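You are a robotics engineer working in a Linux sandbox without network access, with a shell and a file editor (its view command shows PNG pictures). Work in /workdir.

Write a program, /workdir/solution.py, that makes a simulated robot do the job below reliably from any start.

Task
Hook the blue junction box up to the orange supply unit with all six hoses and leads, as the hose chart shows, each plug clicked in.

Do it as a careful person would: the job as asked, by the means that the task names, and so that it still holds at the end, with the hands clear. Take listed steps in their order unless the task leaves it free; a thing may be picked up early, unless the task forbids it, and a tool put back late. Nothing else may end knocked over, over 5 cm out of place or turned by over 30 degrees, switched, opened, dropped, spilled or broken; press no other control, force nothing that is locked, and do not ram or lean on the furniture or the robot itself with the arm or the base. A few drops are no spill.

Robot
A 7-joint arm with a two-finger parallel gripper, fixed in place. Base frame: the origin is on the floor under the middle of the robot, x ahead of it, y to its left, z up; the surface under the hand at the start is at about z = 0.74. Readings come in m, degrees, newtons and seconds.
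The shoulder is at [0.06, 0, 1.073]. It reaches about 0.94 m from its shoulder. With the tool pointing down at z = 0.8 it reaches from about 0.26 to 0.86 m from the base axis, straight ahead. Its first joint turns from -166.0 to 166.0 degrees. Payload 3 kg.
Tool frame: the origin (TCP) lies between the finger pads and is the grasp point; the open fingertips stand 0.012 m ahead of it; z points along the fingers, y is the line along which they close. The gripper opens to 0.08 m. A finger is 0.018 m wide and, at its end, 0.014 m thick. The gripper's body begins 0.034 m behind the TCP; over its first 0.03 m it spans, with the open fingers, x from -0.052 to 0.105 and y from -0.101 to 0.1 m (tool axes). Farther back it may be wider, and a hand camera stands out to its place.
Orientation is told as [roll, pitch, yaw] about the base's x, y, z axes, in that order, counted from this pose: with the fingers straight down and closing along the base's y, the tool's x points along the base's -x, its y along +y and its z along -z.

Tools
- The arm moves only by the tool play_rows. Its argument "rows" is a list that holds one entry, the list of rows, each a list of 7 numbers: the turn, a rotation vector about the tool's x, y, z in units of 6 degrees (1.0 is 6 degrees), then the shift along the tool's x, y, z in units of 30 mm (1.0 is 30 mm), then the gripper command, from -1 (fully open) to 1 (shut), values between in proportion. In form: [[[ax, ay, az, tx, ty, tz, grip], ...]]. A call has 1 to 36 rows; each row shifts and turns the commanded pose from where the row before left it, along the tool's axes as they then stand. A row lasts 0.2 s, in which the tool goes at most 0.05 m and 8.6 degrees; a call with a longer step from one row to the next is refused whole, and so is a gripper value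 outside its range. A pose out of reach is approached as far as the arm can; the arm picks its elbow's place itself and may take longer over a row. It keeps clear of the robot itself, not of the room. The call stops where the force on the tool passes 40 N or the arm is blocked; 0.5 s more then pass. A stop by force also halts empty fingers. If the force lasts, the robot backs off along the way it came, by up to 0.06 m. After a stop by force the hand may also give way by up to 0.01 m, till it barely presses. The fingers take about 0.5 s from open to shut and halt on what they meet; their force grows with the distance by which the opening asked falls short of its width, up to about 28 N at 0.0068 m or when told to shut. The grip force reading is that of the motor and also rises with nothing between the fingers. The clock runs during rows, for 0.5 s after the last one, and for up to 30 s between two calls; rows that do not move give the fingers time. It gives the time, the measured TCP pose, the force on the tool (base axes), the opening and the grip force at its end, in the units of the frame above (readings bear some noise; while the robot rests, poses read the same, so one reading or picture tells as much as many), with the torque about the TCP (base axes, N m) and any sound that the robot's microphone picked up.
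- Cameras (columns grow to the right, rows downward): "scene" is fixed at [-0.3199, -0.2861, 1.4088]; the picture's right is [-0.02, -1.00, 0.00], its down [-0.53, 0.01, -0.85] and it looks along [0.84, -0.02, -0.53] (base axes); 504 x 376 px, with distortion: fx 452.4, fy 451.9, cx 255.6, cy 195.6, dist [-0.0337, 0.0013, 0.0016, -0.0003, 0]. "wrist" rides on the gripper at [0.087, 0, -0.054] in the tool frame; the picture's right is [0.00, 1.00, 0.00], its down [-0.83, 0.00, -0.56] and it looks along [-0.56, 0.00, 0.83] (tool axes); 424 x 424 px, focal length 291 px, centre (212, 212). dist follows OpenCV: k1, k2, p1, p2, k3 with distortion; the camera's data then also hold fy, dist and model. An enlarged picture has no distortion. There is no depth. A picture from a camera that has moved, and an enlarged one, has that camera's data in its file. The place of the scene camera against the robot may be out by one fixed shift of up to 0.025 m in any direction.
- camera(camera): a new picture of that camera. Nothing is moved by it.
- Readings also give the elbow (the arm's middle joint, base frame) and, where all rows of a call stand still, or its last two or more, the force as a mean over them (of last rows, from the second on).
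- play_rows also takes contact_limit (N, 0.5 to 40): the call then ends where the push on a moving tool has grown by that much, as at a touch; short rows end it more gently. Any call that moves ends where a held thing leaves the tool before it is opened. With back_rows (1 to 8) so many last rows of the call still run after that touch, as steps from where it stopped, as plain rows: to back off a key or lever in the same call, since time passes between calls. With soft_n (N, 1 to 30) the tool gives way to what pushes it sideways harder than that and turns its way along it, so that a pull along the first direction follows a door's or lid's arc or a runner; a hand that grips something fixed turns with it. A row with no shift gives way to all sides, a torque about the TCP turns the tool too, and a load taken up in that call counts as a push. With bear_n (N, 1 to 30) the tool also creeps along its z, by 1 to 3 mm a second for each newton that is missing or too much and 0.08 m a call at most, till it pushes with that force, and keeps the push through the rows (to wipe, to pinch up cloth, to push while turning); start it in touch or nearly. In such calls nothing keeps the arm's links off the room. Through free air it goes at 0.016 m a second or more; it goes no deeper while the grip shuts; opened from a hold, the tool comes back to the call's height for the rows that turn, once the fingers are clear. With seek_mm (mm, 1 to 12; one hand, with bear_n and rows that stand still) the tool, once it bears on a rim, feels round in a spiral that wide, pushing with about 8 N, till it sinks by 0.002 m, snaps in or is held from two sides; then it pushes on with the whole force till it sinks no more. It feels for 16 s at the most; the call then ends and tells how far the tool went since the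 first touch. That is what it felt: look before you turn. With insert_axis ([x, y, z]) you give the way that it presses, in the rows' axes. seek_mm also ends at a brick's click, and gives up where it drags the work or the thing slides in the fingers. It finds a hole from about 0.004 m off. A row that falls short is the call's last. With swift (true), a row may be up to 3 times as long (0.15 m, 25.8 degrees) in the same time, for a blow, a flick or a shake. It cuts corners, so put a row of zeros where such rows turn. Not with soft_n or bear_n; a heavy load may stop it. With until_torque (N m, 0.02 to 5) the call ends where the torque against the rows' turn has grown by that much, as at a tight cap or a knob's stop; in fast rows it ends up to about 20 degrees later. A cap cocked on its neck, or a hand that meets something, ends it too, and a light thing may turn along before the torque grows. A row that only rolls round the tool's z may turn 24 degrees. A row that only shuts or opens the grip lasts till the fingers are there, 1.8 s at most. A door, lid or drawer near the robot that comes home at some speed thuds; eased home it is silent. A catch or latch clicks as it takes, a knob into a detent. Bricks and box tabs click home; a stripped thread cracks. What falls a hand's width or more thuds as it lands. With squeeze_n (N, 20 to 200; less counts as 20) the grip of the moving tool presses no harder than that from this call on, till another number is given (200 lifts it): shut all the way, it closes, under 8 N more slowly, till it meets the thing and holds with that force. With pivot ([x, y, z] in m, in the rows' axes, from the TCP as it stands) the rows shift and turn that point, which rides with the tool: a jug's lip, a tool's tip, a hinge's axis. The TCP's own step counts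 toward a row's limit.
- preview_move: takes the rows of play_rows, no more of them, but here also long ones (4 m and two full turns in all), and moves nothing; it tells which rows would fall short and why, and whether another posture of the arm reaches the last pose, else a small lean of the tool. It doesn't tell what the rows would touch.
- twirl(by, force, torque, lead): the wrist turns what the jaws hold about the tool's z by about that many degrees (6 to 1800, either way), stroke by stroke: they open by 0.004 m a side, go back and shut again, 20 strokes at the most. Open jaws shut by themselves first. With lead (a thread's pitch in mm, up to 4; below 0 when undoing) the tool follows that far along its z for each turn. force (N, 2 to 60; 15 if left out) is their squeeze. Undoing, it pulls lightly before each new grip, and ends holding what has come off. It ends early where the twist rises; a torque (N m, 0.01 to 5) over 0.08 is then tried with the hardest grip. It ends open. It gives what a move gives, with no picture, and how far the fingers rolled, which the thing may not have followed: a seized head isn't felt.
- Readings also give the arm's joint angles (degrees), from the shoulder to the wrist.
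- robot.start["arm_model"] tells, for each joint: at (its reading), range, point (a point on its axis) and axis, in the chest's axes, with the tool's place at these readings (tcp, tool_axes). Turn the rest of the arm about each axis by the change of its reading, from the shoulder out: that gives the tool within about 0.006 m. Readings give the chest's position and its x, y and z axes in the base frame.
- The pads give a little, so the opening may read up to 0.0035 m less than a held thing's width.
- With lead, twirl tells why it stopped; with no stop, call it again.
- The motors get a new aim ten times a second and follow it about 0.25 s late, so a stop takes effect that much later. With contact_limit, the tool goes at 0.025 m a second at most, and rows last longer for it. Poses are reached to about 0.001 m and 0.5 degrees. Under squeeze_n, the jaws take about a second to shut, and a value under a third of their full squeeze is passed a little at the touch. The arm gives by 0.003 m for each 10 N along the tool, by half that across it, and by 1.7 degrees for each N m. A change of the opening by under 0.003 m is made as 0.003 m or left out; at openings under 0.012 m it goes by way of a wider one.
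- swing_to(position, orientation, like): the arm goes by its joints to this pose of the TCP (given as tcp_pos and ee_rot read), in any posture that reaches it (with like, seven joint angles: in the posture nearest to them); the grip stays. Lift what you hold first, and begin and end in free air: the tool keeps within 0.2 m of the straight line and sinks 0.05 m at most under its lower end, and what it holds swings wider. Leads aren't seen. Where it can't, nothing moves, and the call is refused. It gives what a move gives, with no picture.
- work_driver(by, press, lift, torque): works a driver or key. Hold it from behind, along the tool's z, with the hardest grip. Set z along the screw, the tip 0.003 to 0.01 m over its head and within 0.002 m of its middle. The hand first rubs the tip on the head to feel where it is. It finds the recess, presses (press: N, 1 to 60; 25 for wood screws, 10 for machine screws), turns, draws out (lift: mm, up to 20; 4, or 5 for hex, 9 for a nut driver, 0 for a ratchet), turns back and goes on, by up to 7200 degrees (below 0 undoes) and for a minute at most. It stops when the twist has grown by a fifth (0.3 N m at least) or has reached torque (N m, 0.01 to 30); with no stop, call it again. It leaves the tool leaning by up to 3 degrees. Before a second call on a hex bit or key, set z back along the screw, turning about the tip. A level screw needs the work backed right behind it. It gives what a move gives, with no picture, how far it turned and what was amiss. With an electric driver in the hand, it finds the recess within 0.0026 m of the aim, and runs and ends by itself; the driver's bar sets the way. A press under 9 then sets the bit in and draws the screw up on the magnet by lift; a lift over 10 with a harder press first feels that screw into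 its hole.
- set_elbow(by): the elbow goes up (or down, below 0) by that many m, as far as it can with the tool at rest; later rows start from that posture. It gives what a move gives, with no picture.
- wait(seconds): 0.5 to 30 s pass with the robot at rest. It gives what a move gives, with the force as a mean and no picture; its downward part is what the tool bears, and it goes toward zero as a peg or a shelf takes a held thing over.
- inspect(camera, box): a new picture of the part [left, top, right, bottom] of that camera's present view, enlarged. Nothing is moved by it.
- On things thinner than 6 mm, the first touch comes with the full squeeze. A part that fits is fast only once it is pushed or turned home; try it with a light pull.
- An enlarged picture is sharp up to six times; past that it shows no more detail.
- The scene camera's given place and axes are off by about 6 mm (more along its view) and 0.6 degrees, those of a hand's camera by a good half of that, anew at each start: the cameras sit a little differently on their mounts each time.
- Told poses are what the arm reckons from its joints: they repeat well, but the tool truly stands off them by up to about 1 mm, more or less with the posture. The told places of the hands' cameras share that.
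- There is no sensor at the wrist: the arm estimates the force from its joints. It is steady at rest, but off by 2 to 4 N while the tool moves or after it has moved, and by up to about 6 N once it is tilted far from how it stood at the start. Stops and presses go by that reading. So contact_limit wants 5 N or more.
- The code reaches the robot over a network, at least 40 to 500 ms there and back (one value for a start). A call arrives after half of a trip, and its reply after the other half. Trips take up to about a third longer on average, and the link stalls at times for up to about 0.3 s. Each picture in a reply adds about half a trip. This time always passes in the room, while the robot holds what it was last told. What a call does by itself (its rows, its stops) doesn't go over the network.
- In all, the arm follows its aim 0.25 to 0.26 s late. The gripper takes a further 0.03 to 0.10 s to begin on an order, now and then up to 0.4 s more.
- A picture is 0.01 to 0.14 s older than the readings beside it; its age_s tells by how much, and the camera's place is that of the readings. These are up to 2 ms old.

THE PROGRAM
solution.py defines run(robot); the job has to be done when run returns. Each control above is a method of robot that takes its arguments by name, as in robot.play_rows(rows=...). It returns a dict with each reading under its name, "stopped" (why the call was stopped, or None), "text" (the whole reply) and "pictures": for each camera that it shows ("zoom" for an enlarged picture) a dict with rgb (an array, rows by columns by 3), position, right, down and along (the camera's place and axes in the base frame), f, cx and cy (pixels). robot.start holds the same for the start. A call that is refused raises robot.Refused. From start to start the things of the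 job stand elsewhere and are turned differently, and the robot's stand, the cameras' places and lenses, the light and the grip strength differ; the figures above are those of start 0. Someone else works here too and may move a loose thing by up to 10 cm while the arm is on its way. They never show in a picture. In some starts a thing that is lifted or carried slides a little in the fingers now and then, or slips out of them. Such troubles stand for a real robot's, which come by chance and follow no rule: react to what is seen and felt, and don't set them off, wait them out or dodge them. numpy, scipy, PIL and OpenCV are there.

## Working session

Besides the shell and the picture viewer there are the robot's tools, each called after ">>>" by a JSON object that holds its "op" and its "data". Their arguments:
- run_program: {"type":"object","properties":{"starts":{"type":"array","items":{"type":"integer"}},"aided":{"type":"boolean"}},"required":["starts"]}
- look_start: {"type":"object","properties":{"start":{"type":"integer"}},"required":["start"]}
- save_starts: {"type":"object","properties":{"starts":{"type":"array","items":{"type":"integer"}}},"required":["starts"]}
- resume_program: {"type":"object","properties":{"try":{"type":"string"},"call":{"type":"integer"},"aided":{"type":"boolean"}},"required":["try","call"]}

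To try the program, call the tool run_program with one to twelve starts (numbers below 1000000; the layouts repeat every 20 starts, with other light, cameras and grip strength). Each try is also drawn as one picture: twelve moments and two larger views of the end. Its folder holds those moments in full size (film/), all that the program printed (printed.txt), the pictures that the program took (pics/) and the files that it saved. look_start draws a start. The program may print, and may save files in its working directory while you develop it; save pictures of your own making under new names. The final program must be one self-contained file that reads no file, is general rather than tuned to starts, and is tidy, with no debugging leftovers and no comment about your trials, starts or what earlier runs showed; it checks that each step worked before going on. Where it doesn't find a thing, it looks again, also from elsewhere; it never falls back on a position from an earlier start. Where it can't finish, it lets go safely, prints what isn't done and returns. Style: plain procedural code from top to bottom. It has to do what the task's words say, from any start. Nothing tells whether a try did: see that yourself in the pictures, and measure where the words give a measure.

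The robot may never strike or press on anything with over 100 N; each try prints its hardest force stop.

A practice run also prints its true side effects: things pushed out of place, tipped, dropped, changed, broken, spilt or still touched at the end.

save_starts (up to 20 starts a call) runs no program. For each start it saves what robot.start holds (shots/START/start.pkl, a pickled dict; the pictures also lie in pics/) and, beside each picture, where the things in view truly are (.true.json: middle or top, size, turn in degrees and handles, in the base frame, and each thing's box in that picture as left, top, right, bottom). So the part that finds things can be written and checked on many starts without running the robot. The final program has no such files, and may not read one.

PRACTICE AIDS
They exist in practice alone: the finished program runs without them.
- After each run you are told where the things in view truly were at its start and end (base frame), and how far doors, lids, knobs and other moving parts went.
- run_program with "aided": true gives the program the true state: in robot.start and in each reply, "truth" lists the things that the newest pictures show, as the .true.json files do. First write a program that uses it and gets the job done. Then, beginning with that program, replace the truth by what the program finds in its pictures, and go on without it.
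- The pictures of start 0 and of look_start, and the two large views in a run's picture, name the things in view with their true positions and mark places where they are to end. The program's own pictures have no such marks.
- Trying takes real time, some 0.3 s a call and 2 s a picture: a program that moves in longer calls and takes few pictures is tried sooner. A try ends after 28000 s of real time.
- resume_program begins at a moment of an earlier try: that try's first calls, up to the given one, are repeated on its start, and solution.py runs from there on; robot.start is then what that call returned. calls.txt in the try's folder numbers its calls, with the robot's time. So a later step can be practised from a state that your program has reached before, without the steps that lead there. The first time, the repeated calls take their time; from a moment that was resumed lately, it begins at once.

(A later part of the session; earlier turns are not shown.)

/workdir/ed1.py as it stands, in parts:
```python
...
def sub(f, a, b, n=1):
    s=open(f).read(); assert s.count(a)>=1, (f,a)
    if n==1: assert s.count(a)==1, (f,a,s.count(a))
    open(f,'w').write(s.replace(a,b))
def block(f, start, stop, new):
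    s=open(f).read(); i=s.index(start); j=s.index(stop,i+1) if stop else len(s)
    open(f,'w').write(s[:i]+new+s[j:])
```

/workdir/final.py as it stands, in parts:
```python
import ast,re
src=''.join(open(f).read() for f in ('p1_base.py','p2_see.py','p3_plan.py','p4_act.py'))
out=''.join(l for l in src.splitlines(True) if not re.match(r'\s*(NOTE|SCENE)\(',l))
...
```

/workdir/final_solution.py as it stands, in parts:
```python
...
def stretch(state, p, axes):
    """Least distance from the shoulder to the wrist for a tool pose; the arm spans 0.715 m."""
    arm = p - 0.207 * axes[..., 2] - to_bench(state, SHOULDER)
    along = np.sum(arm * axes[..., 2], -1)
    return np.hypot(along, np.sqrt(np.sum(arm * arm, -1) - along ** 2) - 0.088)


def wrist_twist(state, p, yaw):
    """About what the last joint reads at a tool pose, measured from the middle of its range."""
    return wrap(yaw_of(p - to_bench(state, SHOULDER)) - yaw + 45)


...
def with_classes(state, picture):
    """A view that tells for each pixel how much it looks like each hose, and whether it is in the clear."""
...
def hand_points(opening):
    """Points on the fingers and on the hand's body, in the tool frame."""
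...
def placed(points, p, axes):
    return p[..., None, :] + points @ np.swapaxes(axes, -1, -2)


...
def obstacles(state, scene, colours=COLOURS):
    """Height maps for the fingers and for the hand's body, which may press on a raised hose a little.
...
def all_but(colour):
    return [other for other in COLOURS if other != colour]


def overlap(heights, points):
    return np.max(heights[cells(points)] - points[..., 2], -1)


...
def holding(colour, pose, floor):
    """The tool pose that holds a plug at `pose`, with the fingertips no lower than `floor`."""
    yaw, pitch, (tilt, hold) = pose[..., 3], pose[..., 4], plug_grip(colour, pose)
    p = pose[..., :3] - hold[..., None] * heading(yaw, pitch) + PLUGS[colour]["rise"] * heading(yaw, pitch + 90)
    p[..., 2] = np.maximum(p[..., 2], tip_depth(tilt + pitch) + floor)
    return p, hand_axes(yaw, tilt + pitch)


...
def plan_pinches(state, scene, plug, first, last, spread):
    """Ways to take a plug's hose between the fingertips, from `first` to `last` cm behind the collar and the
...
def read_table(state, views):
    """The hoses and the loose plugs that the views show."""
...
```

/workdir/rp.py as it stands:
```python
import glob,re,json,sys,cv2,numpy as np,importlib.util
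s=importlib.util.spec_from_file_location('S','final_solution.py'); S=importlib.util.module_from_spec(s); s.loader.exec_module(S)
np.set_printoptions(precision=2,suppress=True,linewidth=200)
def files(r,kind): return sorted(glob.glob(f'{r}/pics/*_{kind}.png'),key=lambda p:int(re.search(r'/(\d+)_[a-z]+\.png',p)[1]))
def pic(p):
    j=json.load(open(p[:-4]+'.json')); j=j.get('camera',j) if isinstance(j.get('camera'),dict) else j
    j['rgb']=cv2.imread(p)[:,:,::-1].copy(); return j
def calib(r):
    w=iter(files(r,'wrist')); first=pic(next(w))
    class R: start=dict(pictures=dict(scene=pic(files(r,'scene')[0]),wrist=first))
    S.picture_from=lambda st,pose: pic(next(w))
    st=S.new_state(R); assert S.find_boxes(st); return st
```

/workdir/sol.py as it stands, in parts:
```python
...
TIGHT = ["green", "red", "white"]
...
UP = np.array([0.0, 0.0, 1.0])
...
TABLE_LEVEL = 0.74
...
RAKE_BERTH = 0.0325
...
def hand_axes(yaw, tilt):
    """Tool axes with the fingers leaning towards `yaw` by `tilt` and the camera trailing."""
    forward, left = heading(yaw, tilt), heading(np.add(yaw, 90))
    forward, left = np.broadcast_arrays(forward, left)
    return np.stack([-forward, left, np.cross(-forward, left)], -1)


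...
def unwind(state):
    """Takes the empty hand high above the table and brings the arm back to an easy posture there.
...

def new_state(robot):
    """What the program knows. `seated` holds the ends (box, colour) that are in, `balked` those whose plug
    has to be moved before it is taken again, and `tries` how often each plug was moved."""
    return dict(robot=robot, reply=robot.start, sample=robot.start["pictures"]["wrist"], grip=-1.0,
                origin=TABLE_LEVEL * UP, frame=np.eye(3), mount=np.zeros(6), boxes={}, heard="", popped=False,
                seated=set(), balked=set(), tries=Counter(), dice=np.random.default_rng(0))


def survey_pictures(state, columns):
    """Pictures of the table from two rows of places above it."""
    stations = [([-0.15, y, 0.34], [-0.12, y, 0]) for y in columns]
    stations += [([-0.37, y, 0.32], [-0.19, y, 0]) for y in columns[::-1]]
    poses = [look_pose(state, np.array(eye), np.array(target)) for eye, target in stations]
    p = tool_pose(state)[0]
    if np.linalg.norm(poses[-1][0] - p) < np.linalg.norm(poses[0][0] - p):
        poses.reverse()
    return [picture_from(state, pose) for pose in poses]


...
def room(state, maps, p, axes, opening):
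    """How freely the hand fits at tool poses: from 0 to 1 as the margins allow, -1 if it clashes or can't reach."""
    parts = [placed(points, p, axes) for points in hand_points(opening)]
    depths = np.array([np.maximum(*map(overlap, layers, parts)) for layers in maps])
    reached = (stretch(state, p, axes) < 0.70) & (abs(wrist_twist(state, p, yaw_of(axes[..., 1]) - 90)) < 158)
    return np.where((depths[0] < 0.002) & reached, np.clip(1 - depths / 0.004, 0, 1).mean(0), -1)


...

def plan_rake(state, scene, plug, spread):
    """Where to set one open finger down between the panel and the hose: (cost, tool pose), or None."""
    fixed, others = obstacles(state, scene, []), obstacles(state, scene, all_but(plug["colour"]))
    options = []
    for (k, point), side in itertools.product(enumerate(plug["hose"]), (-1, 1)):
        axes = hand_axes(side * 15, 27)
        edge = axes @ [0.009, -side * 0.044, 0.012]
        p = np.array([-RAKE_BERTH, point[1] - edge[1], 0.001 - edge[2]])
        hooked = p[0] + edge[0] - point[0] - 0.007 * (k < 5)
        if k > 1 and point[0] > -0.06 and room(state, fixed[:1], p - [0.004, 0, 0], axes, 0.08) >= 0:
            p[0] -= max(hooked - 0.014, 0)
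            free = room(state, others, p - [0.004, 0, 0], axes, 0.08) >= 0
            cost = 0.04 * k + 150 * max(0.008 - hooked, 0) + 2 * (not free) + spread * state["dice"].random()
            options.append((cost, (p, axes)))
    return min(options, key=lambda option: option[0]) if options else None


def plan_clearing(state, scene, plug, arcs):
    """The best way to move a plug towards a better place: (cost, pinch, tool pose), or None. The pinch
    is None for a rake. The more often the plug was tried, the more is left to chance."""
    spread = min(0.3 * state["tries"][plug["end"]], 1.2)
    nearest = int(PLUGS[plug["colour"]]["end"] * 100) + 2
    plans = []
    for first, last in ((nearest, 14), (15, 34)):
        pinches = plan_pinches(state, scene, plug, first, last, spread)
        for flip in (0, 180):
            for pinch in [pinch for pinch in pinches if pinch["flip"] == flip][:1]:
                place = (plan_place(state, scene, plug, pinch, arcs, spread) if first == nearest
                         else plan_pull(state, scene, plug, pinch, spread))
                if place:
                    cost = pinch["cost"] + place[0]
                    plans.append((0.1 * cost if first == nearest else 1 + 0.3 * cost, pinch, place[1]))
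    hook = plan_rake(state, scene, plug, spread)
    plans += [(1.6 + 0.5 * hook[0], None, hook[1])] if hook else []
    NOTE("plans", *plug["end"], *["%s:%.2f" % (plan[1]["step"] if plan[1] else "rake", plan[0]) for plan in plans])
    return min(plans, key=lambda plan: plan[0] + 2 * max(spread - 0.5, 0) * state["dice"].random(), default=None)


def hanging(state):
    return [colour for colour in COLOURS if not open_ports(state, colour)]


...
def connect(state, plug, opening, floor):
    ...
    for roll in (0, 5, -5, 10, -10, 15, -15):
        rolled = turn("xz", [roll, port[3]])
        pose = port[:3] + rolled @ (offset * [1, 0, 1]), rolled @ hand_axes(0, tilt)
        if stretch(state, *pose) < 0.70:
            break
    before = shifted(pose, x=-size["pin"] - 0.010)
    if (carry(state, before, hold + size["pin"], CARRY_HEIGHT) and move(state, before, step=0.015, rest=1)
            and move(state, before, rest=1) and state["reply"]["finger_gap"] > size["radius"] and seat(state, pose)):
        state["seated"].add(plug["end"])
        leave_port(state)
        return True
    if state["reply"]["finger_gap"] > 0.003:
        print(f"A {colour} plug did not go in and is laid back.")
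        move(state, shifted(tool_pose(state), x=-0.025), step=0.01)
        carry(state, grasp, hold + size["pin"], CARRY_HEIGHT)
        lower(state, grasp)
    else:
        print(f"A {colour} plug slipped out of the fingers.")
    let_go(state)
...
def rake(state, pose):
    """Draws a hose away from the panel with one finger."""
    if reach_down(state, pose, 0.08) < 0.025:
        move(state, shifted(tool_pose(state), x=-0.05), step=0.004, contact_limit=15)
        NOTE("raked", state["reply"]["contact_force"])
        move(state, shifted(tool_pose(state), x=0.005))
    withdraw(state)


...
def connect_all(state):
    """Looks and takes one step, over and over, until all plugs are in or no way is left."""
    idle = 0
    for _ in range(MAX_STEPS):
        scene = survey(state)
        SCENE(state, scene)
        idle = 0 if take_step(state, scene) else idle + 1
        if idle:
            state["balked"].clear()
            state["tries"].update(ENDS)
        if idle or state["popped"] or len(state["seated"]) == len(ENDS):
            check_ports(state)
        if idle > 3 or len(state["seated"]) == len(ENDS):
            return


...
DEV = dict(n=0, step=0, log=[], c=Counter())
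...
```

>>> {"op": "run_program", "data": {"starts": [206,207,208,209,210,213,216,218,222,223,231,234]}}

```text
start 206: the program ran to its end; ended at 1084 s after 646 calls; force stops 1, the hardest at 40 N; side effects: none; picture: runs/028_start206/film.png
truly, at the start (base frame, m): white air hose middle [0.563, 0.2, 0.744]; white plug middle [0.563, 0.491, 0.748], turned 0.0 degrees; white plug middle [0.563, -0.091, 0.748], turned 0.0 degrees; yellow gas hose middle [0.411, 0.175, 0.744]; yellow plug middle [0.407, 0.466, 0.748], turned 1.0 degrees; yellow plug middle [0.414, -0.116, 0.748], turned 1.0 degrees; green control lead middle [0.677, 0.127, 0.744]; green plug middle [0.689, 0.419, 0.75], turned -3.0 degrees; green plug middle [0.664, -0.164, 0.75], turned -3.0 degrees; blue water hose middle [0.467, 0.209, 0.744]; blue plug middle [0.466, 0.501, 0.748], turned 0.0 degrees; blue plug middle [0.469, -0.082, 0.748], turned 0.0 degrees; red water hose middle [0.617, 0.157, 0.744]; red plug middle [0.615, 0.448, 0.748], turned 0.0 degrees; red plug middle [0.618, -0.135, 0.748], turned 0.0 degrees; black welding lead middle [0.515, 0.2, 0.745]
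truly, at the end (base frame, m): white air hose middle [0.602, 0.315, 0.777]; white plug middle [0.696, 0.535, 0.795], turned -88.0 degrees; white plug middle [0.696, 0.09, 0.795], turned 90.0 degrees; yellow gas hose middle [0.565, 0.312, 0.77]; yellow plug middle [0.696, 0.479, 0.795], turned -89.0 degrees; yellow plug middle [0.696, 0.146, 0.795], turned 90.0 degrees; green control lead middle [0.6, 0.199, 0.771]; green plug middle [0.693, 0.423, 0.795], turned -89.0 degrees; green plug middle [0.693, -0.022, 0.795], turned -91.0 degrees; blue water hose middle [0.565, 0.2, 0.772]; blue plug middle [0.696, 0.367, 0.794], turned -86.0 degrees; blue plug middle [0.696, 0.034, 0.795], turned 90.0 degrees; red water hose middle [0.601, 0.09, 0.775]; red plug middle [0.696, 0.31, 0.795], turned -87.0 degrees; red plug middle [0.696, -0.134, 0.795], turned 90.0 degrees; black welding lead middle [0.558, 0.087, 0.767]
All six hoses are connected at both ends.

start 207: the program ran to its end; ended at 2109 s after 969 calls; force stops 0; side effects: none; picture: runs/028_start207/film.png
truly, at the start (base frame, m): white air hose middle [0.574, 0.296, 0.744]; white plug middle [0.583, 0.587, 0.748], turned -2.0 degrees; white plug middle [0.565, 0.005, 0.748], turned -2.0 degrees; yellow gas hose middle [0.423, 0.231, 0.744]; yellow plug middle [0.429, 0.522, 0.748], turned -1.0 degrees; yellow plug middle [0.417, -0.06, 0.748], turned -1.0 degrees; green control lead middle [0.646, 0.157, 0.746]; green plug middle [0.62, 0.449, 0.75], turned 3.0 degrees; green plug middle [0.668, -0.133, 0.75], turned 3.0 degrees; blue water hose middle [0.469, 0.25, 0.744]; blue plug middle [0.469, 0.542, 0.748], turned 0.0 degrees; blue plug middle [0.469, -0.042,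 0.748], turned 0.0 degrees; red water hose middle [0.645, 0.313, 0.744]; red plug middle [0.681, 0.603, 0.748], turned -5.0 degrees; red plug middle [0.612, 0.024, 0.748], turned -3.0 degrees; black welding lead middle [0.515, 0.25, 0.745]
truly, at the end (base frame, m): white air hose middle [0.6, 0.36, 0.78]; white plug middle [0.696, 0.584, 0.795], turned 93.0 degrees; white plug middle [0.696, 0.14, 0.795], turned -92.0 degrees; yellow gas hose middle [0.565, 0.362, 0.773]; yellow plug middle [0.696, 0.529, 0.795], turned -90.0 degrees; yellow plug middle [0.696, 0.195, 0.795], turned 88.0 degrees; green control lead middle [0.601, 0.249, 0.772]; green plug middle [0.693, 0.473, 0.795], turned -88.0 degrees; green plug middle [0.692, 0.028, 0.795], turned 86.0 degrees; blue water hose middle [0.565, 0.251, 0.774]; blue plug middle [0.696, 0.417, 0.795], turned -89.0 degrees; blue plug middle [0.696, 0.083, 0.795], turned 89.0 degrees; red water hose middle [0.602, 0.137, 0.772]; red plug middle [0.696, 0.36, 0.794], turned -89.0 degrees; red plug middle [0.696, -0.084, 0.795], turned -92.0 degrees; black welding lead middle [0.557, 0.137, 0.769]
A green plug did not go in and is laid back.
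A green plug did not go in and is laid back.
All six hoses are connected at both ends.

start 208: the program ran to its end; ended at 1392 s after 700 calls; force stops 0; side effects: none; picture: runs/028_start208/film.png
truly, at the start (base frame, m): white air hose middle [0.571, 0.153, 0.744]; white plug middle [0.566, 0.444, 0.748], turned 1.0 degrees; white plug middle [0.577, -0.138, 0.748], turned 1.0 degrees; yellow gas hose middle [0.409, 0.211, 0.744]; yellow plug middle [0.41, 0.502, 0.748], turned 0.0 degrees; yellow plug middle [0.409, -0.08, 0.748], turned 0.0 degrees; green control lead middle [0.665, 0.058, 0.744]; green plug middle [0.691, 0.349, 0.75], turned -5.0 degrees; green plug middle [0.638, -0.232, 0.75], turned -5.0 degrees; blue water hose middle [0.469, 0.15, 0.744]; blue plug middle [0.469, 0.442, 0.748], turned 0.0 degrees; blue plug middle [0.469, -0.142, 0.748], turned 0.0 degrees; red water hose middle [0.619, 0.189, 0.744]; red plug middle [0.616, 0.48, 0.748], turned 1.0 degrees; red plug middle [0.622, -0.103, 0.748], turned 1.0 degrees; black welding lead middle [0.515, 0.15, 0.745]
truly, at the end (base frame, m): white air hose middle [0.602, 0.262, 0.777]; white plug middle [0.696, 0.485, 0.795], turned -89.0 degrees; white plug middle [0.696, 0.039, 0.795], turned -91.0 degrees; yellow gas hose middle [0.565, 0.265, 0.771]; yellow plug middle [0.696, 0.429, 0.795], turned -89.0 degrees; yellow plug middle [0.696, 0.095, 0.795], turned 90.0 degrees; green control lead middle [0.601, 0.15, 0.767]; green plug middle [0.693, 0.372, 0.795], turned -87.0 degrees; green plug middle [0.693, -0.072, 0.794], turned 92.0 degrees; blue water hose middle [0.565, 0.151, 0.772]; blue plug middle [0.696, 0.317, 0.795], turned -88.0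 degrees; blue plug middle [0.696, -0.017, 0.795], turned 89.0 degrees; red water hose middle [0.603, 0.04, 0.773]; red plug middle [0.696, 0.261, 0.795], turned -89.0 degrees; red plug middle [0.696, -0.184, 0.795], turned 90.0 degrees; black welding lead middle [0.558, 0.037, 0.767]
A white plug slipped out of the fingers.
All six hoses are connected at both ends.

start 209: the program ran to its end; ended at 1335 s after 739 calls; force stops 0; side effects: none; picture: runs/028_start209/film.png
truly, at the start (base frame, m): white air hose middle [0.563, 0.175, 0.744]; white plug middle [0.564, 0.466, 0.748], turned 0.0 degrees; white plug middle [0.563, -0.116, 0.748], turned 0.0 degrees; yellow gas hose middle [0.414, 0.245, 0.744]; yellow plug middle [0.4, 0.536, 0.748], turned 3.0 degrees; yellow plug middle [0.429, -0.045, 0.748], turned 3.0 degrees; green control lead middle [0.672, 0.081, 0.745]; green plug middle [0.698, 0.372, 0.751], turned -7.0 degrees; green plug middle [0.645, -0.209, 0.75], turned -2.0 degrees; blue water hose middle [0.473, 0.15, 0.744]; blue plug middle [0.471, 0.442, 0.748], turned 1.0 degrees; blue plug middle [0.477, -0.141, 0.748], turned 1.0 degrees; red water hose middle [0.643, 0.181, 0.745]; red plug middle [0.63, 0.471, 0.748], turned 4.0 degrees; red plug middle [0.686, -0.105, 0.748], turned 14.0 degrees; black welding lead middle [0.516, 0.276, 0.745]
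truly, at the end (base frame, m): white air hose middle [0.602, 0.313, 0.777]; white plug middle [0.696, 0.535, 0.795], turned -89.0 degrees; white plug middle [0.696, 0.09, 0.795], turned 90.0 degrees; yellow gas hose middle [0.565, 0.312, 0.77]; yellow plug middle [0.696, 0.479, 0.795], turned -89.0 degrees; yellow plug middle [0.696, 0.145, 0.795], turned 89.0 degrees; green control lead middle [0.604, 0.199, 0.77]; green plug middle [0.693, 0.422, 0.795], turned 91.0 degrees; green plug middle [0.693, -0.022, 0.795], turned 89.0 degrees; blue water hose middle [0.565, 0.201, 0.772]; blue plug middle [0.696, 0.367, 0.795], turned -89.0 degrees; blue plug middle [0.696, 0.033, 0.795], turned 90.0 degrees; red water hose middle [0.603, 0.089, 0.773]; red plug middle [0.696, 0.311, 0.795], turned -89.0 degrees; red plug middle [0.696, -0.134, 0.795], turned -92.0 degrees; black welding lead middle [0.557, 0.088, 0.766]
All six hoses are connected at both ends.

start 210: the program ran to its end; ended at 1040 s after 566 calls; force stops 0; side effects: none; picture: runs/028_start210/film.png
truly, at the start (base frame, m): white air hose middle [0.605, -0.18, 0.744]; white plug middle [0.81, 0.026, 0.748], turned -45.0 degrees; white plug middle [0.4, -0.387, 0.748], turned -45.0 degrees; yellow gas hose middle [0.482, -0.114, 0.744]; yellow plug middle [0.675, 0.104, 0.748], turned -42.0 degrees; yellow plug middle [0.288, -0.332, 0.748], turned -42.0 degrees; green control lead middle [0.692, -0.285, 0.744]; green plug middle [0.906, -0.087, 0.75], turned -49.0 degrees; green plug middle [0.484, -0.49, 0.75], turned -46.0 degrees; blue water hose middle [0.505, -0.194, 0.744]; blue plug middle [0.688, 0.032, 0.748], turned -40.0 degrees; blue plug middle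 [0.311, -0.411, 0.748], turned -44.0 degrees; red water hose middle [0.651, -0.223, 0.744]; red plug middle [0.857, -0.016, 0.748], turned -45.0 degrees; red plug middle [0.445, -0.429, 0.748], turned -45.0 degrees; black welding lead middle [0.441, -0.221, 0.747]
truly, at the end (base frame, m): white air hose middle [0.682, -0.169, 0.778]; white plug middle [0.905, -0.079, 0.795], turned -131.0 degrees; white plug middle [0.591, -0.394, 0.795], turned 45.0 degrees; yellow gas hose middle [0.655, -0.144, 0.771]; yellow plug middle [0.866, -0.118, 0.795], turned -134.0 degrees; yellow plug middle [0.63, -0.354, 0.795], turned 45.0 degrees; green control lead middle [0.6, -0.249, 0.771]; green plug middle [0.824, -0.156, 0.795], turned -132.0 degrees; green plug middle [0.509, -0.471, 0.795], turned 45.0 degrees; blue water hose middle [0.576, -0.223, 0.773]; blue plug middle [0.787, -0.198, 0.795], turned -134.0 degrees; blue plug middle [0.551, -0.434, 0.795], turned 45.0 degrees; red water hose middle [0.525, -0.327, 0.776]; red plug middle [0.747, -0.238, 0.795], turned -134.0 degrees; red plug middle [0.433, -0.552, 0.795], turned 45.0 degrees; black welding lead middle [0.492, -0.297, 0.767]
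All six hoses are connected at both ends.

start 213: the program ran to its end; ended at 1388 s after 805 calls; force stops 0; side effects: none; picture: runs/028_start213/film.png
truly, at the start (base frame, m): white air hose middle [0.355, 0.444, 0.744]; white plug middle [0.16, 0.66, 0.748], turned 38.0 degrees; white plug middle [0.557, 0.234, 0.748], turned 43.0 degrees; yellow gas hose middle [0.326, 0.283, 0.744]; yellow plug middle [0.128, 0.496, 0.748], turned 43.0 degrees; yellow plug middle [0.524, 0.07, 0.748], turned 43.0 degrees; green control lead middle [0.477, 0.48, 0.744]; green plug middle [0.287, 0.703, 0.75], turned 36.0 degrees; green plug middle [0.67, 0.263, 0.75], turned 41.0 degrees; blue water hose middle [0.305, 0.392, 0.744]; blue plug middle [0.107, 0.607, 0.748], turned 43.0 degrees; blue plug middle [0.503, 0.179, 0.748], turned 43.0 degrees; red water hose middle [0.416, 0.458, 0.744]; red plug middle [0.214, 0.668, 0.748], turned 43.0 degrees; red plug middle [0.618, 0.248, 0.748], turned 44.0 degrees; black welding lead middle [0.303, 0.521, 0.747]
truly, at the end (base frame, m): white air hose middle [0.311, 0.541, 0.776]; white plug middle [0.22, 0.764, 0.795], turned -43.0 degrees; white plug middle [0.535, 0.449, 0.795], turned 135.0 degrees; yellow gas hose middle [0.286, 0.514, 0.769]; yellow plug middle [0.26, 0.725, 0.795], turned -44.0 degrees; yellow plug middle [0.496, 0.489, 0.795], turned 136.0 degrees; green control lead middle [0.391, 0.46, 0.77]; green plug middle [0.297, 0.683, 0.794], turned -44.0 degrees; green plug middle [0.612, 0.368, 0.795], turned -46.0 degrees; blue water hose middle [0.365, 0.435, 0.771]; blue plug middle [0.339, 0.646, 0.794], turned -41.0 degrees; blue plug middle [0.575, 0.41,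 0.795], turned 135.0 degrees; red water hose middle [0.47, 0.381, 0.771]; red plug middle [0.379, 0.606, 0.795], turned -43.0 degrees; red plug middle [0.694, 0.291, 0.795], turned -47.0 degrees; black welding lead middle [0.439, 0.35, 0.765]
The black plug at the junction box does not look fully home.
All six hoses are connected at both ends.

start 216: the program ran to its end; ended at 1332 s after 639 calls; force stops 0; side effects: none; picture: runs/028_start216/film.png
truly, at the start (base frame, m): white air hose middle [0.611, 0.149, 0.744]; white plug middle [0.609, 0.44, 0.748], turned 0.0 degrees; white plug middle [0.614, -0.142, 0.748], turned 0.0 degrees; yellow gas hose middle [0.488, 0.049, 0.744]; yellow plug middle [0.482, 0.34, 0.748], turned 1.0 degrees; yellow plug middle [0.495, -0.242, 0.748], turned 1.0 degrees; green control lead middle [0.706, -0.007, 0.744]; green plug middle [0.721, 0.285, 0.75], turned -3.0 degrees; green plug middle [0.688, -0.298, 0.75], turned -3.0 degrees; blue water hose middle [0.527, 0.149, 0.744]; blue plug middle [0.518, 0.44, 0.748], turned 2.0 degrees; blue plug middle [0.534, -0.143, 0.748], turned 1.0 degrees; red water hose middle [0.68, 0.136, 0.744]; red plug middle [0.7, 0.427, 0.748], turned -4.0 degrees; red plug middle [0.658, -0.155, 0.748], turned -4.0 degrees; black welding lead middle [0.562, -0.004, 0.745]
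truly, at the end (base frame, m): white air hose middle [0.651, 0.214, 0.778]; white plug middle [0.746, 0.435, 0.795], turned -88.0 degrees; white plug middle [0.746, -0.01, 0.795], turned 90.0 degrees; yellow gas hose middle [0.615, 0.209, 0.773]; yellow plug middle [0.746, 0.379, 0.795], turned -88.0 degrees; yellow plug middle [0.746, 0.045, 0.795], turned 91.0 degrees; green control lead middle [0.649, 0.099, 0.772]; green plug middle [0.743, 0.323, 0.795], turned -89.0 degrees; green plug middle [0.743, -0.122, 0.795], turned -92.0 degrees; blue water hose middle [0.615, 0.096, 0.776]; blue plug middle [0.746, 0.267, 0.795], turned -90.0 degrees; blue plug middle [0.747, -0.067, 0.795], turned 90.0 degrees; red water hose middle [0.652, -0.011, 0.777]; red plug middle [0.746, 0.211, 0.795], turned -88.0 degrees; red plug middle [0.747, -0.234, 0.795], turned 90.0 degrees; black welding lead middle [0.607, -0.01, 0.773]
All six hoses are connected at both ends.

start 218: the program ran to its end; ended at 1578 s after 797 calls; force stops 0; side effects: none; picture: runs/028_start218/film.png
truly, at the start (base frame, m): white air hose middle [0.349, 0.533, 0.748]; white plug middle [0.192, 0.777, 0.748], turned 31.0 degrees; white plug middle [0.501, 0.288, 0.749], turned 17.0 degrees; yellow gas hose middle [0.243, 0.333, 0.744]; yellow plug middle [0.031, 0.532, 0.748], turned 47.0 degrees; yellow plug middle [0.455, 0.133, 0.748], turned 47.0 degrees; green control lead middle [0.481, 0.48, 0.744]; green plug middle [0.288, 0.699, 0.75], turned 36.0 degrees; green plug middle [0.69, 0.278, 0.75], turned 47.0 degrees; blue water hose middle [0.296, 0.367, 0.744]; blue plug middle [0.09, 0.573, 0.748], turned 45.0 degrees; blue plug middle [0.502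, 0.161, 0.748], turned 45.0 degrees; red water hose middle [0.449, 0.404, 0.748]; red plug middle [0.232, 0.598, 0.748], turned 48.0 degrees; red plug middle [0.662, 0.207, 0.748], turned -133.0 degrees; black welding lead middle [0.329, 0.4, 0.745]
truly, at the end (base frame, m): white air hose middle [0.31, 0.54, 0.771]; white plug middle [0.22, 0.763, 0.795], turned -42.0 degrees; white plug middle [0.534, 0.449, 0.795], turned -49.0 degrees; yellow gas hose middle [0.286, 0.514, 0.769]; yellow plug middle [0.26, 0.725, 0.795], turned -44.0 degrees; yellow plug middle [0.496, 0.489, 0.795], turned 135.0 degrees; green control lead middle [0.39, 0.461, 0.768]; green plug middle [0.297, 0.683, 0.794], turned -42.0 degrees; green plug middle [0.612, 0.368, 0.795], turned 135.0 degrees; blue water hose middle [0.364, 0.436, 0.772]; blue plug middle [0.339, 0.646, 0.795], turned -43.0 degrees; blue plug middle [0.575, 0.41, 0.795], turned 134.0 degrees; red water hose middle [0.468, 0.381, 0.773]; red plug middle [0.379, 0.606, 0.795], turned -43.0 degrees; red plug middle [0.693, 0.291, 0.795], turned -48.0 degrees; black welding lead middle [0.438, 0.35, 0.767]
The green plug at the supply box does not look fully home.
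All six hoses are connected at both ends.

start 222: the program ran to its end; ended at 1521 s after 778 calls; force stops 0; side effects: none; picture: runs/028_start222/film.png
truly, at the start (base frame, m): white air hose middle [0.554, 0.263, 0.744]; white plug middle [0.578, 0.554, 0.748], turned -5.0 degrees; white plug middle [0.53, -0.027, 0.748], turned -5.0 degrees; yellow gas hose middle [0.362, 0.249, 0.744]; yellow plug middle [0.356, 0.54, 0.748], turned 1.0 degrees; yellow plug middle [0.368, -0.042, 0.748], turned 1.0 degrees; green control lead middle [0.613, 0.15, 0.744]; green plug middle [0.603, 0.442, 0.75], turned 1.0 degrees; green plug middle [0.629, -0.142, 0.75], turned 6.0 degrees; blue water hose middle [0.413, 0.218, 0.744]; blue plug middle [0.413, 0.51, 0.748], turned 0.0 degrees; blue plug middle [0.414, -0.073, 0.748], turned 0.0 degrees; red water hose middle [0.641, 0.297, 0.744]; red plug middle [0.629, 0.589, 0.748], turned 0.0 degrees; red plug middle [0.656, 0.006, 0.748], turned 2.0 degrees; black welding lead middle [0.465, 0.25, 0.745]
truly, at the end (base frame, m): white air hose middle [0.553, 0.364, 0.774]; white plug middle [0.646, 0.585, 0.795], turned -88.0 degrees; white plug middle [0.646, 0.14, 0.795], turned -96.0 degrees; yellow gas hose middle [0.516, 0.362, 0.768]; yellow plug middle [0.646, 0.529, 0.795], turned -89.0 degrees; yellow plug middle [0.646, 0.196, 0.795], turned 89.0 degrees; green control lead middle [0.549, 0.249, 0.775]; green plug middle [0.643, 0.473, 0.795], turned -87.0 degrees; green plug middle [0.643, 0.028, 0.795], turned 90.0 degrees; blue water hose middle [0.516, 0.251, 0.771]; blue plug middle [0.646, 0.417, 0.795], turned -88.0 degrees; blue plug middle [0.646, 0.083, 0.795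], turned 90.0 degrees; red water hose middle [0.555, 0.14, 0.773]; red plug middle [0.646, 0.361, 0.795], turned 90.0 degrees; red plug middle [0.646, -0.084, 0.795], turned 89.0 degrees; black welding lead middle [0.508, 0.138, 0.765]
All six hoses are connected at both ends.

start 223: the program ran to its end; ended at 1202 s after 565 calls; force stops 0; side effects: none; picture: runs/028_start223/film.png
truly, at the start (base frame, m): white air hose middle [0.641, 0.134, 0.747]; white plug middle [0.674, 0.412, 0.748], turned 4.0 degrees; white plug middle [0.489, -0.098, 0.75], turned -57.0 degrees; yellow gas hose middle [0.433, 0.151, 0.744]; yellow plug middle [0.456, 0.441, 0.748], turned -4.0 degrees; yellow plug middle [0.411, -0.139, 0.748], turned -4.0 degrees; green control lead middle [0.665, 0.016, 0.744]; green plug middle [0.645, 0.307, 0.75], turned 3.0 degrees; green plug middle [0.678, -0.275, 0.75], turned -2.0 degrees; blue water hose middle [0.466, 0.066, 0.744]; blue plug middle [0.466, 0.358, 0.748], turned 0.0 degrees; blue plug middle [0.469, -0.225, 0.748], turned 3.0 degrees; red water hose middle [0.57, -0.013, 0.744]; red plug middle [0.609, 0.276, 0.748], turned -8.0 degrees; red plug middle [0.53, -0.301, 0.748], turned -8.0 degrees; black welding lead middle [0.515, 0.1, 0.745]
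truly, at the end (base frame, m): white air hose middle [0.604, 0.212, 0.773]; white plug middle [0.696, 0.434, 0.795], turned -86.0 degrees; white plug middle [0.696, -0.011, 0.795], turned 90.0 degrees; yellow gas hose middle [0.565, 0.211, 0.77]; yellow plug middle [0.696, 0.379, 0.795], turned -88.0 degrees; yellow plug middle [0.696, 0.045, 0.795], turned 90.0 degrees; green control lead middle [0.598, 0.1, 0.772]; green plug middle [0.693, 0.322, 0.795], turned -87.0 degrees; green plug middle [0.693, -0.122, 0.795], turned 89.0 degrees; blue water hose middle [0.565, 0.1, 0.773]; blue plug middle [0.696, 0.267, 0.795], turned -89.0 degrees; blue plug middle [0.696, -0.067, 0.795], turned 90.0 degrees; red water hose middle [0.602, -0.012, 0.777]; red plug middle [0.696, 0.21, 0.795], turned -88.0 degrees; red plug middle [0.696, -0.235, 0.795], turned 90.0 degrees; black welding lead middle [0.557, -0.014, 0.768]
All six hoses are connected at both ends.

start 231: the program ran to its end; ended at 1191 s after 718 calls; force stops 0; side effects: none; picture: runs/028_start231/film.png
truly, at the start (base frame, m): white air hose middle [0.612, 0.128, 0.744]; white plug middle [0.615, 0.419, 0.748], turned -1.0 degrees; white plug middle [0.609, -0.163, 0.748], turned -1.0 degrees; yellow gas hose middle [0.462, 0.154, 0.744]; yellow plug middle [0.461, 0.445, 0.748], turned 0.0 degrees; yellow plug middle [0.464, -0.137, 0.748], turned 0.0 degrees; green control lead middle [0.725, 0.048, 0.744]; green plug middle [0.712, 0.34, 0.75], turned 3.0 degrees; green plug middle [0.74, -0.243, 0.75], turned 7.0 degrees; blue water hose middle [0.559, 0.244, 0.744]; blue plug middle [0.617, 0.53, 0.748], turned -12.0 degrees; blue plug middle [0.501, -0.041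, 0.748], turned -11.0 degrees; red water hose middle [0.692, 0.157, 0.744]; red plug middle [0.703, 0.449, 0.748], turned -2.0 degrees; red plug middle [0.679, -0.134, 0.748], turned -2.0 degrees; black welding lead middle [0.561, 0.094, 0.747]
truly, at the end (base frame, m): white air hose middle [0.652, 0.264, 0.776]; white plug middle [0.746, 0.485, 0.794], turned -85.0 degrees; white plug middle [0.746, 0.04, 0.795], turned 89.0 degrees; yellow gas hose middle [0.615, 0.262, 0.77]; yellow plug middle [0.746, 0.429, 0.795], turned -89.0 degrees; yellow plug middle [0.746, 0.096, 0.795], turned 90.0 degrees; green control lead middle [0.652, 0.149, 0.771]; green plug middle [0.743, 0.373, 0.795], turned 91.0 degrees; green plug middle [0.743, -0.072, 0.795], turned 89.0 degrees; blue water hose middle [0.598, 0.168, 0.76]; blue plug middle [0.625, 0.439, 0.748], turned -23.0 degrees; blue plug middle [0.746, -0.016, 0.795], turned 89.0 degrees; red water hose middle [0.652, 0.04, 0.775]; red plug middle [0.746, 0.261, 0.795], turned -88.0 degrees; red plug middle [0.746, -0.184, 0.795], turned 90.0 degrees; black welding lead middle [0.608, 0.037, 0.766]
A blue plug slipped out of the fingers.
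Not connected: blue plug at the supply box

start 234: the program ran to its end; ended at 1277 s after 733 calls; force stops 0; side effects: none; picture: runs/028_start234/film.png
truly, at the start (base frame, m): white air hose middle [0.563, 0.2, 0.744]; white plug middle [0.563, 0.491, 0.748], turned 0.0 degrees; white plug middle [0.563, -0.091, 0.748], turned 0.0 degrees; yellow gas hose middle [0.421, 0.092, 0.744]; yellow plug middle [0.408, 0.383, 0.748], turned 2.0 degrees; yellow plug middle [0.433, -0.198, 0.748], turned 2.0 degrees; green control lead middle [0.665, 0.186, 0.744]; green plug middle [0.661, 0.478, 0.75], turned 0.0 degrees; green plug middle [0.666, -0.106, 0.75], turned 0.0 degrees; blue water hose middle [0.469, 0.2, 0.744]; blue plug middle [0.469, 0.492, 0.748], turned 0.0 degrees; blue plug middle [0.469, -0.092, 0.748], turned 0.0 degrees; red water hose middle [0.612, 0.144, 0.744]; red plug middle [0.604, 0.436, 0.748], turned 2.0 degrees; red plug middle [0.619, -0.147, 0.748], turned 2.0 degrees; black welding lead middle [0.515, 0.2, 0.745]
truly, at the end (base frame, m): white air hose middle [0.604, 0.314, 0.775]; white plug middle [0.696, 0.535, 0.795], turned -89.0 degrees; white plug middle [0.696, 0.089, 0.795], turned 90.0 degrees; yellow gas hose middle [0.565, 0.309, 0.771]; yellow plug middle [0.696, 0.479, 0.795], turned -89.0 degrees; yellow plug middle [0.696, 0.145, 0.795], turned 90.0 degrees; green control lead middle [0.602, 0.197, 0.771]; green plug middle [0.693, 0.423, 0.795], turned -90.0 degrees; green plug middle [0.693, -0.023, 0.795], turned 90.0 degrees; blue water hose middle [0.565, 0.2, 0.774]; blue plug middle [0.696, 0.367, 0.795], turned -89.0 degrees; blue plug middle [0.696, 0.033, 0.795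], turned 90.0 degrees; red water hose middle [0.601, 0.089, 0.778]; red plug middle [0.696, 0.31, 0.795], turned -88.0 degrees; red plug middle [0.696, -0.135, 0.795], turned 90.0 degrees; black welding lead middle [0.559, 0.088, 0.77]
All six hoses are connected at both ends.
```

```bash
cd /workdir; cp final_solution.py old/final_028.py; awk '{printf "%s", substr($4,1,1)} END{print ""}' runs/028_start231/calls.txt | tail -c 330; cat > rs.py <<'EOF'
from rp import *
r='runs/028_start231'
st=calib(r); w=files(r,'wrist')[-6:]
ims=[cv2.imread(p) for p in w]
cv2.imwrite('v/m.png',np.vstack([np.hstack(ims[:3]),np.hstack(ims[3:])]))
EOF
python3 rs.py
```

```text
pppppcpcpcpcpcpcpipipippppppppppppppppcpcpcpcpcpcpipipippppppppppppppppcpcpcpcpcpcpipipippppppppppppppppcpcpcpcpcpcpipipippppppppppppppppcpcpcpcpcpcpipipipppppppppppcpcpcpcpcpcppiiiiipiiiiippiiiiiipiiiiiippcpcpcpcpcpcppiiiiipiiiiippiiiiiipiiiiiippcpcpcpcpcpcppiiiiipiiiiippiiiiiipiiiiiippcpcpcpcpcpcppiiiiipiiiiippiiiiiipiiiiiips
```

View /workdir/v/m.png

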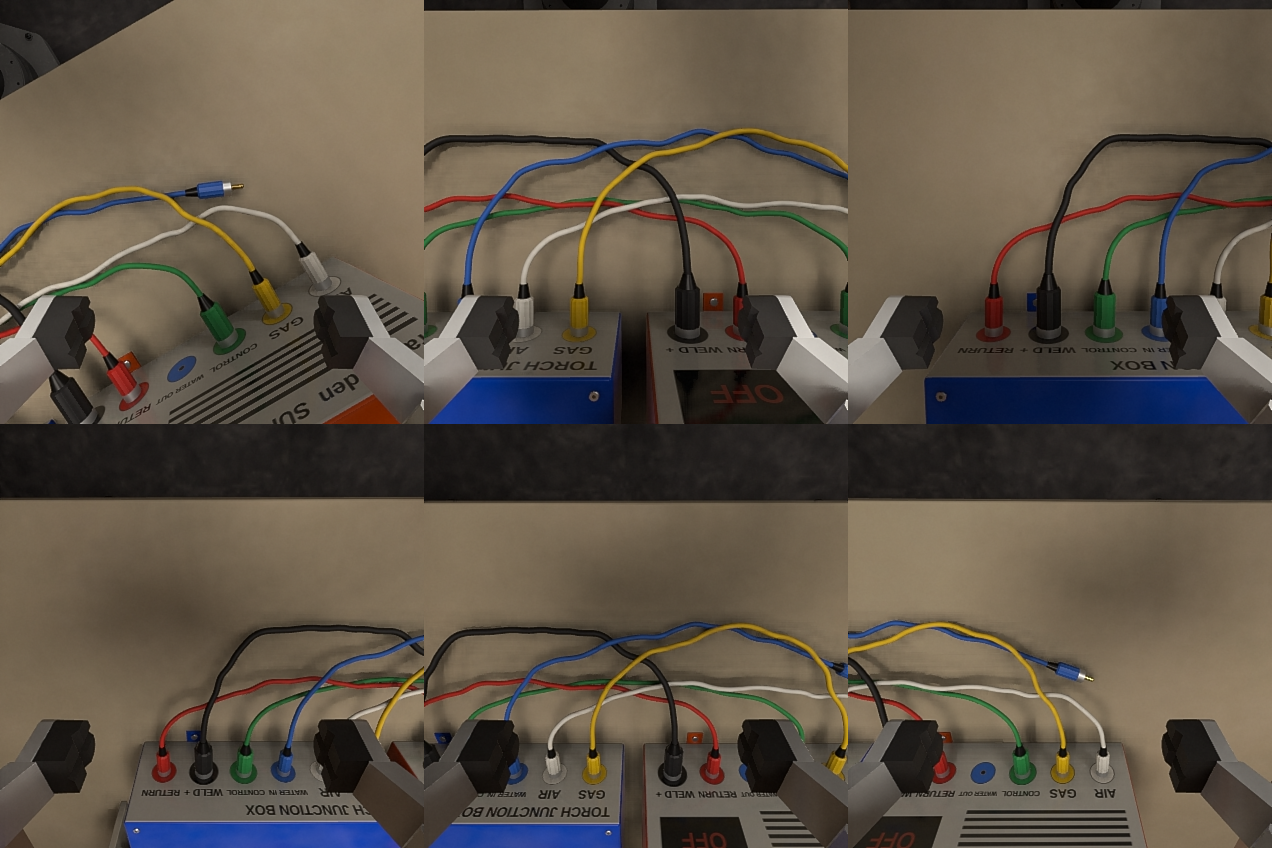

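```bash
cd /workdir && cat > rs.py <<'EOF'
from rp import *
import pickle
r='runs/028_start231'
st=calib(r); st['seated']=set(S.ENDS)-{('supply','blue')}
sc=S.read_table(st,[S.with_classes(st,pic(p)) for p in files(r,'wrist')[-6:]])
st.pop('robot'); st.pop('reply')
pickle.dump(dict(state=st,scene=sc),open('s231.pkl','wb'))
np.set_printoptions(precision=3)
pl=sc['plugs'][0]; print(pl['pose'],pl['hidden'],len(pl['hose'])); print(pl['hose'][::3].T)
for c in ('white','yellow'):
    P=sc['points'][c]; P=P[(P[:,1]>0.1)]; 
    print(c,[np.round(np.median(P[abs(P[:,1]-y)<0.006,:3],0),3).tolist() for y in np.arange(0.12,0.36,0.03) if (abs(P[:,1]-y)<0.006).any()])
col='blue'; pose=pl['pose']
for floor in (S.DEEP,S.SHALLOW):
    p,ax=S.holding(col,pose,floor)
    for nm,cols in (('fixed',[]),('all',S.all_but(col))):
        m=S.obstacles(st,sc,cols)[0]
        print(floor,nm,[S.overlap(h,S.placed(pts,p,ax)) for h,pts in zip(m,S.hand_points(0.023))],S.stretch(st,p,ax),S.wrist_twist(st,p,pose[3]))
print('pinches',len(S.plan_pinches(st,sc,pl,7,14,0)),len(S.plan_pinches(st,sc,pl,15,34,0)),len(S.plan_pinches(st,sc,pl,35,50,0)))
for q in S.plan_pinches(st,sc,pl,7,50,0)[:8]: print(q)
EOF
python3 rs.py
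```

```text
[-0.133  0.307  0.009 68.035  0.   ] 0 58
[[-0.133 -0.144 -0.156 -0.166 -0.178 -0.187 -0.196 -0.207 -0.21  -0.204 -0.196 -0.196 -0.189 -0.178 -0.173 -0.162 -0.141 -0.116 -0.088 -0.059]
 [ 0.307  0.279  0.252  0.225  0.197  0.168  0.14   0.112  0.083  0.054  0.025 -0.004 -0.033 -0.06  -0.09  -0.117 -0.137 -0.153 -0.162 -0.164]
 [ 0.011  0.009  0.009  0.003  0.003  0.003  0.003  0.005  0.003  0.005  0.01   0.014  0.019  0.025  0.028  0.034  0.039  0.044  0.051  0.054]]
white [[-0.127, 0.119, 0.026], [-0.13, 0.149, 0.028], [-0.129, 0.181, 0.028], [-0.126, 0.21, 0.03], [-0.121, 0.24, 0.034], [-0.123, 0.27, 0.034], [-0.11, 0.3, 0.042], [-0.072, 0.33, 0.05]]
yellow [[-0.21, 0.121, 0.003], [-0.206, 0.15, 0.008], [-0.197, 0.179, 0.01], [-0.186, 0.209, 0.016], [-0.152, 0.242, 0.03], [-0.098, 0.272, 0.048]]
0.002 fixed [np.float64(-0.0020000000000000018), np.float64(0.012506276099543301)] 0.5707994002843403 14.349976704275889
0.002 all [np.float64(0.0370000008046627), np.float64(0.012506276099543301)] 0.5707994002843403 14.349976704275889
0.0055 fixed [np.float64(-0.005499999999999998), np.float64(0.009006276099543298)] 0.569846421377166 14.349976704275889
0.0055 all [np.float64(0.033500000804662707), np.float64(0.009006276099543298)] 0.569846421377166 14.349976704275889
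pinches 0 0 1473
{'cost': np.float64(3.415), 'step': np.int64(37), 'p': array([-0.185, -0.042,  0.029]), 'yaw': np.float64(113.89902335854745), 'skew': 0, 'tilt': np.float64(8.0), 'flip': np.float64(0.0), 'opening': np.float64(0.02)}
{'cost': np.float64(3.535), 'step': np.int64(37), 'p': array([-0.185, -0.042,  0.029]), 'yaw': np.float64(93.89902335854745), 'skew': -20, 'tilt': np.float64(8.0), 'flip': np.float64(0.0), 'opening': np.float64(0.02783501966630988)}
{'cost': np.float64(3.5419614618855233), 'step': np.int64(37), 'p': array([-0.185, -0.042,  0.03 ]), 'yaw': np.float64(113.89902335854745), 'skew': 0, 'tilt': np.float64(16.0), 'flip': np.float64(0.0), 'opening': np.float64(0.02)}
{'cost': np.float64(3.5644614721300716), 'step': np.int64(37), 'p': array([-0.185, -0.042,  0.03 ]), 'yaw': np.float64(78.89902335854745), 'skew': -35, 'tilt': np.float64(16.0), 'flip': np.float64(0.0), 'opening': np.float64(0.037019227463003894)}
{'cost': np.float64(3.5649999999999995), 'step': np.int64(38), 'p': array([-0.181, -0.051,  0.031]), 'yaw': np.float64(112.72348725445357), 'skew': 0, 'tilt': np.float64(8.0), 'flip': np.float64(0.0), 'opening': np.float64(0.02)}
{'cost': np.float64(3.585), 'step': np.int64(37), 'p': array([-0.185, -0.042,  0.031]), 'yaw': np.float64(113.89902335854745), 'skew': 0, 'tilt': np.float64(25.0), 'flip': np.float64(0.0), 'opening': np.float64(0.02)}
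{'cost': np.float64(3.5949999999999998), 'step': np.int64(37), 'p': array([-0.185, -0.042,  0.029]), 'yaw': np.float64(293.8990233585474), 'skew': 0, 'tilt': np.float64(8.0), 'flip': np.float64(180.0), 'opening': np.float64(0.02)}
{'cost': np.float64(3.6049999999999995), 'step': np.int64(38), 'p': array([-0.181, -0.051,  0.033]), 'yaw': np.float64(132.72348725445357), 'skew': 20, 'tilt': np.float64(25.0), 'flip': np.float64(0.0), 'opening': np.float64(0.02783501966630988)}
```

```bash
cd /workdir && mkdir -p old/v28 && cp p?_*.py old/v28/ && cat > ed3.py <<'EOF'
from ed1 import *
f='p3_plan.py'
block(f,'def plan_rake','def plan_clearing','''def rake_stroke(state):
    return 0.08 if state["stuck"] else 0.05


def plan_rake(state, scene, plug, spread):
    """Where to set one open finger down between the panel and the hose: (cost, tool pose), or None.
    Far from the panel this is a last resort, and the stroke should miss the hoses that hang tight."""
    fixed, others = obstacles(state, scene, []), obstacles(state, scene, all_but(plug["colour"]))
    tight = obstacles(state, scene, [colour for colour in hanging(state) if colour in TIGHT])
    stroke = np.outer(np.linspace(0.004, rake_stroke(state), 9), [1, 0, 0])
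    options = []
    for (k, point), side in itertools.product(enumerate(plug["hose"]), (-1, 1)):
        axes = hand_axes(side * 15, 27)
        edge = axes @ [0.009, -side * 0.044, 0.012]
        p = np.array([-RAKE_BERTH, point[1] - edge[1], 0.001 - edge[2]])
        hooked = p[0] + edge[0] - point[0] - 0.007 * (k < 5)
        p[0] -= max(hooked - 0.014, 0)
        wanted = k > 1 and point[0] > (-0.22 if state["stuck"] else -0.06)
        if wanted and room(state, fixed[:1], p - stroke[0], axes, 0.08) >= 0:
            clashes = [room(state, others, p - stroke[0], axes, 0.08) < 0,
                       room(state, tight[:1], p - stroke, axes, 0.08).min() < 0]
            cost = 0.04 * k + 150 * max(0.008 - hooked, 0) + 2 * sum(clashes) + spread * state["dice"].random()
            options.append((cost, (p, axes)))
    return min(options, key=lambda option: option[0]) if options else None


''')
sub(f,'((nearest, 14), (15, 34))','((nearest, 14), (15, 48 if state["stuck"] else 34))')
f='p4_act.py'
sub(f,'x=-0.05), step=0.004, contact_limit=15)','x=-rake_stroke(state)), step=0.004, contact_limit=12)')
sub(f,'''        state["seated"].add(plug["end"])
''','''        state["seated"].add(plug["end"])
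        state["stuck"] = False
''')
sub(f,'''        if idle:
''','''        if idle:
            state["stuck"] = True
''')
block('p1_base.py','def new_state','def survey_pictures','''def new_state(robot):
    """What the program knows. `seated` holds the ends (box, colour) that are in, `balked` those whose plug
    has to be moved before it is taken again, and `tries` how often each plug was moved. `stuck` tells that
    the ordinary moves have run out since the last plug went in."""
    return dict(robot=robot, reply=robot.start, sample=robot.start["pictures"]["wrist"], grip=-1.0,
                origin=TABLE_LEVEL * UP, frame=np.eye(3), mount=np.zeros(6), boxes={}, heard="", popped=False,
                seated=set(), balked=set(), tries=Counter(), stuck=False, dice=np.random.default_rng(0))


''')
EOF
python3 ed3.py && python3 final.py && ./build.sh && cat > res2.py <<'EOF'
# res2.py RUN 'python expr for seated' : dev build resumed from a final-file run (state rebuilt from its pictures)
from rp import *
import pickle,base64
st=calib('runs/'+sys.argv[1]); st.pop('robot'); st.pop('reply'); st['seated']=set(S.ENDS)-set(eval(sys.argv[2])); st['sample']['rgb']=None
open('solution.py','w').write(open('sol.py').read()+f'''
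import base64
def _run(robot):
    state=pickle.loads(base64.b64decode({base64.b64encode(pickle.dumps(st))!r}))
    state['sample']['rgb']=np.zeros((424,424,3),np.uint8)
    state.update(robot=robot,reply=robot.start); DEV['state']=state
    connect_all(state); unwind(state)
''')
EOF
python3 res2.py 028_start231 "[('supply','blue')]"
```

```text
1462 lines; longest 120
```

>>> {"op": "resume_program", "data": {"try": "028_start231", "call": 717}}

```text
start 231: the program ran to its end; ended at 1411 s after 154 calls; force stops 0; side effects: none; picture: runs/029_start231/film.png
truly, at the start (base frame, m): white air hose middle [0.612, 0.128, 0.744]; white plug middle [0.615, 0.419, 0.748], turned -1.0 degrees; white plug middle [0.609, -0.163, 0.748], turned -1.0 degrees; yellow gas hose middle [0.462, 0.154, 0.744]; yellow plug middle [0.461, 0.445, 0.748], turned 0.0 degrees; yellow plug middle [0.464, -0.137, 0.748], turned 0.0 degrees; green control lead middle [0.725, 0.048, 0.744]; green plug middle [0.712, 0.34, 0.75], turned 3.0 degrees; green plug middle [0.74, -0.243, 0.75], turned 7.0 degrees; blue water hose middle [0.559, 0.244, 0.744]; blue plug middle [0.617, 0.53, 0.748], turned -12.0 degrees; blue plug middle [0.501, -0.041, 0.748], turned -11.0 degrees; red water hose middle [0.692, 0.157, 0.744]; red plug middle [0.703, 0.449, 0.748], turned -2.0 degrees; red plug middle [0.679, -0.134, 0.748], turned -2.0 degrees; black welding lead middle [0.561, 0.094, 0.747]
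truly, at the end (base frame, m): white air hose middle [0.652, 0.264, 0.776]; white plug middle [0.746, 0.484, 0.794], turned -85.0 degrees; white plug middle [0.746, 0.04, 0.795], turned 89.0 degrees; yellow gas hose middle [0.616, 0.262, 0.768]; yellow plug middle [0.746, 0.429, 0.795], turned -88.0 degrees; yellow plug middle [0.746, 0.096, 0.795], turned 90.0 degrees; green control lead middle [0.652, 0.149, 0.771]; green plug middle [0.743, 0.373, 0.795], turned 91.0 degrees; green plug middle [0.743, -0.072, 0.795], turned 89.0 degrees; blue water hose middle [0.616, 0.149, 0.771]; blue plug middle [0.746, 0.317, 0.795], turned -90.0 degrees; blue plug middle [0.746, -0.017, 0.795], turned 92.0 degrees; red water hose middle [0.652, 0.04, 0.775]; red plug middle [0.746, 0.261, 0.795], turned -88.0 degrees; red plug middle [0.746, -0.184, 0.795], turned 90.0 degrees; black welding lead middle [0.608, 0.038, 0.766]
real 173 steps 4 {'NO WAY': 1, 'pull': 1, 'shift': 1, 'UNWIND': 1}
```

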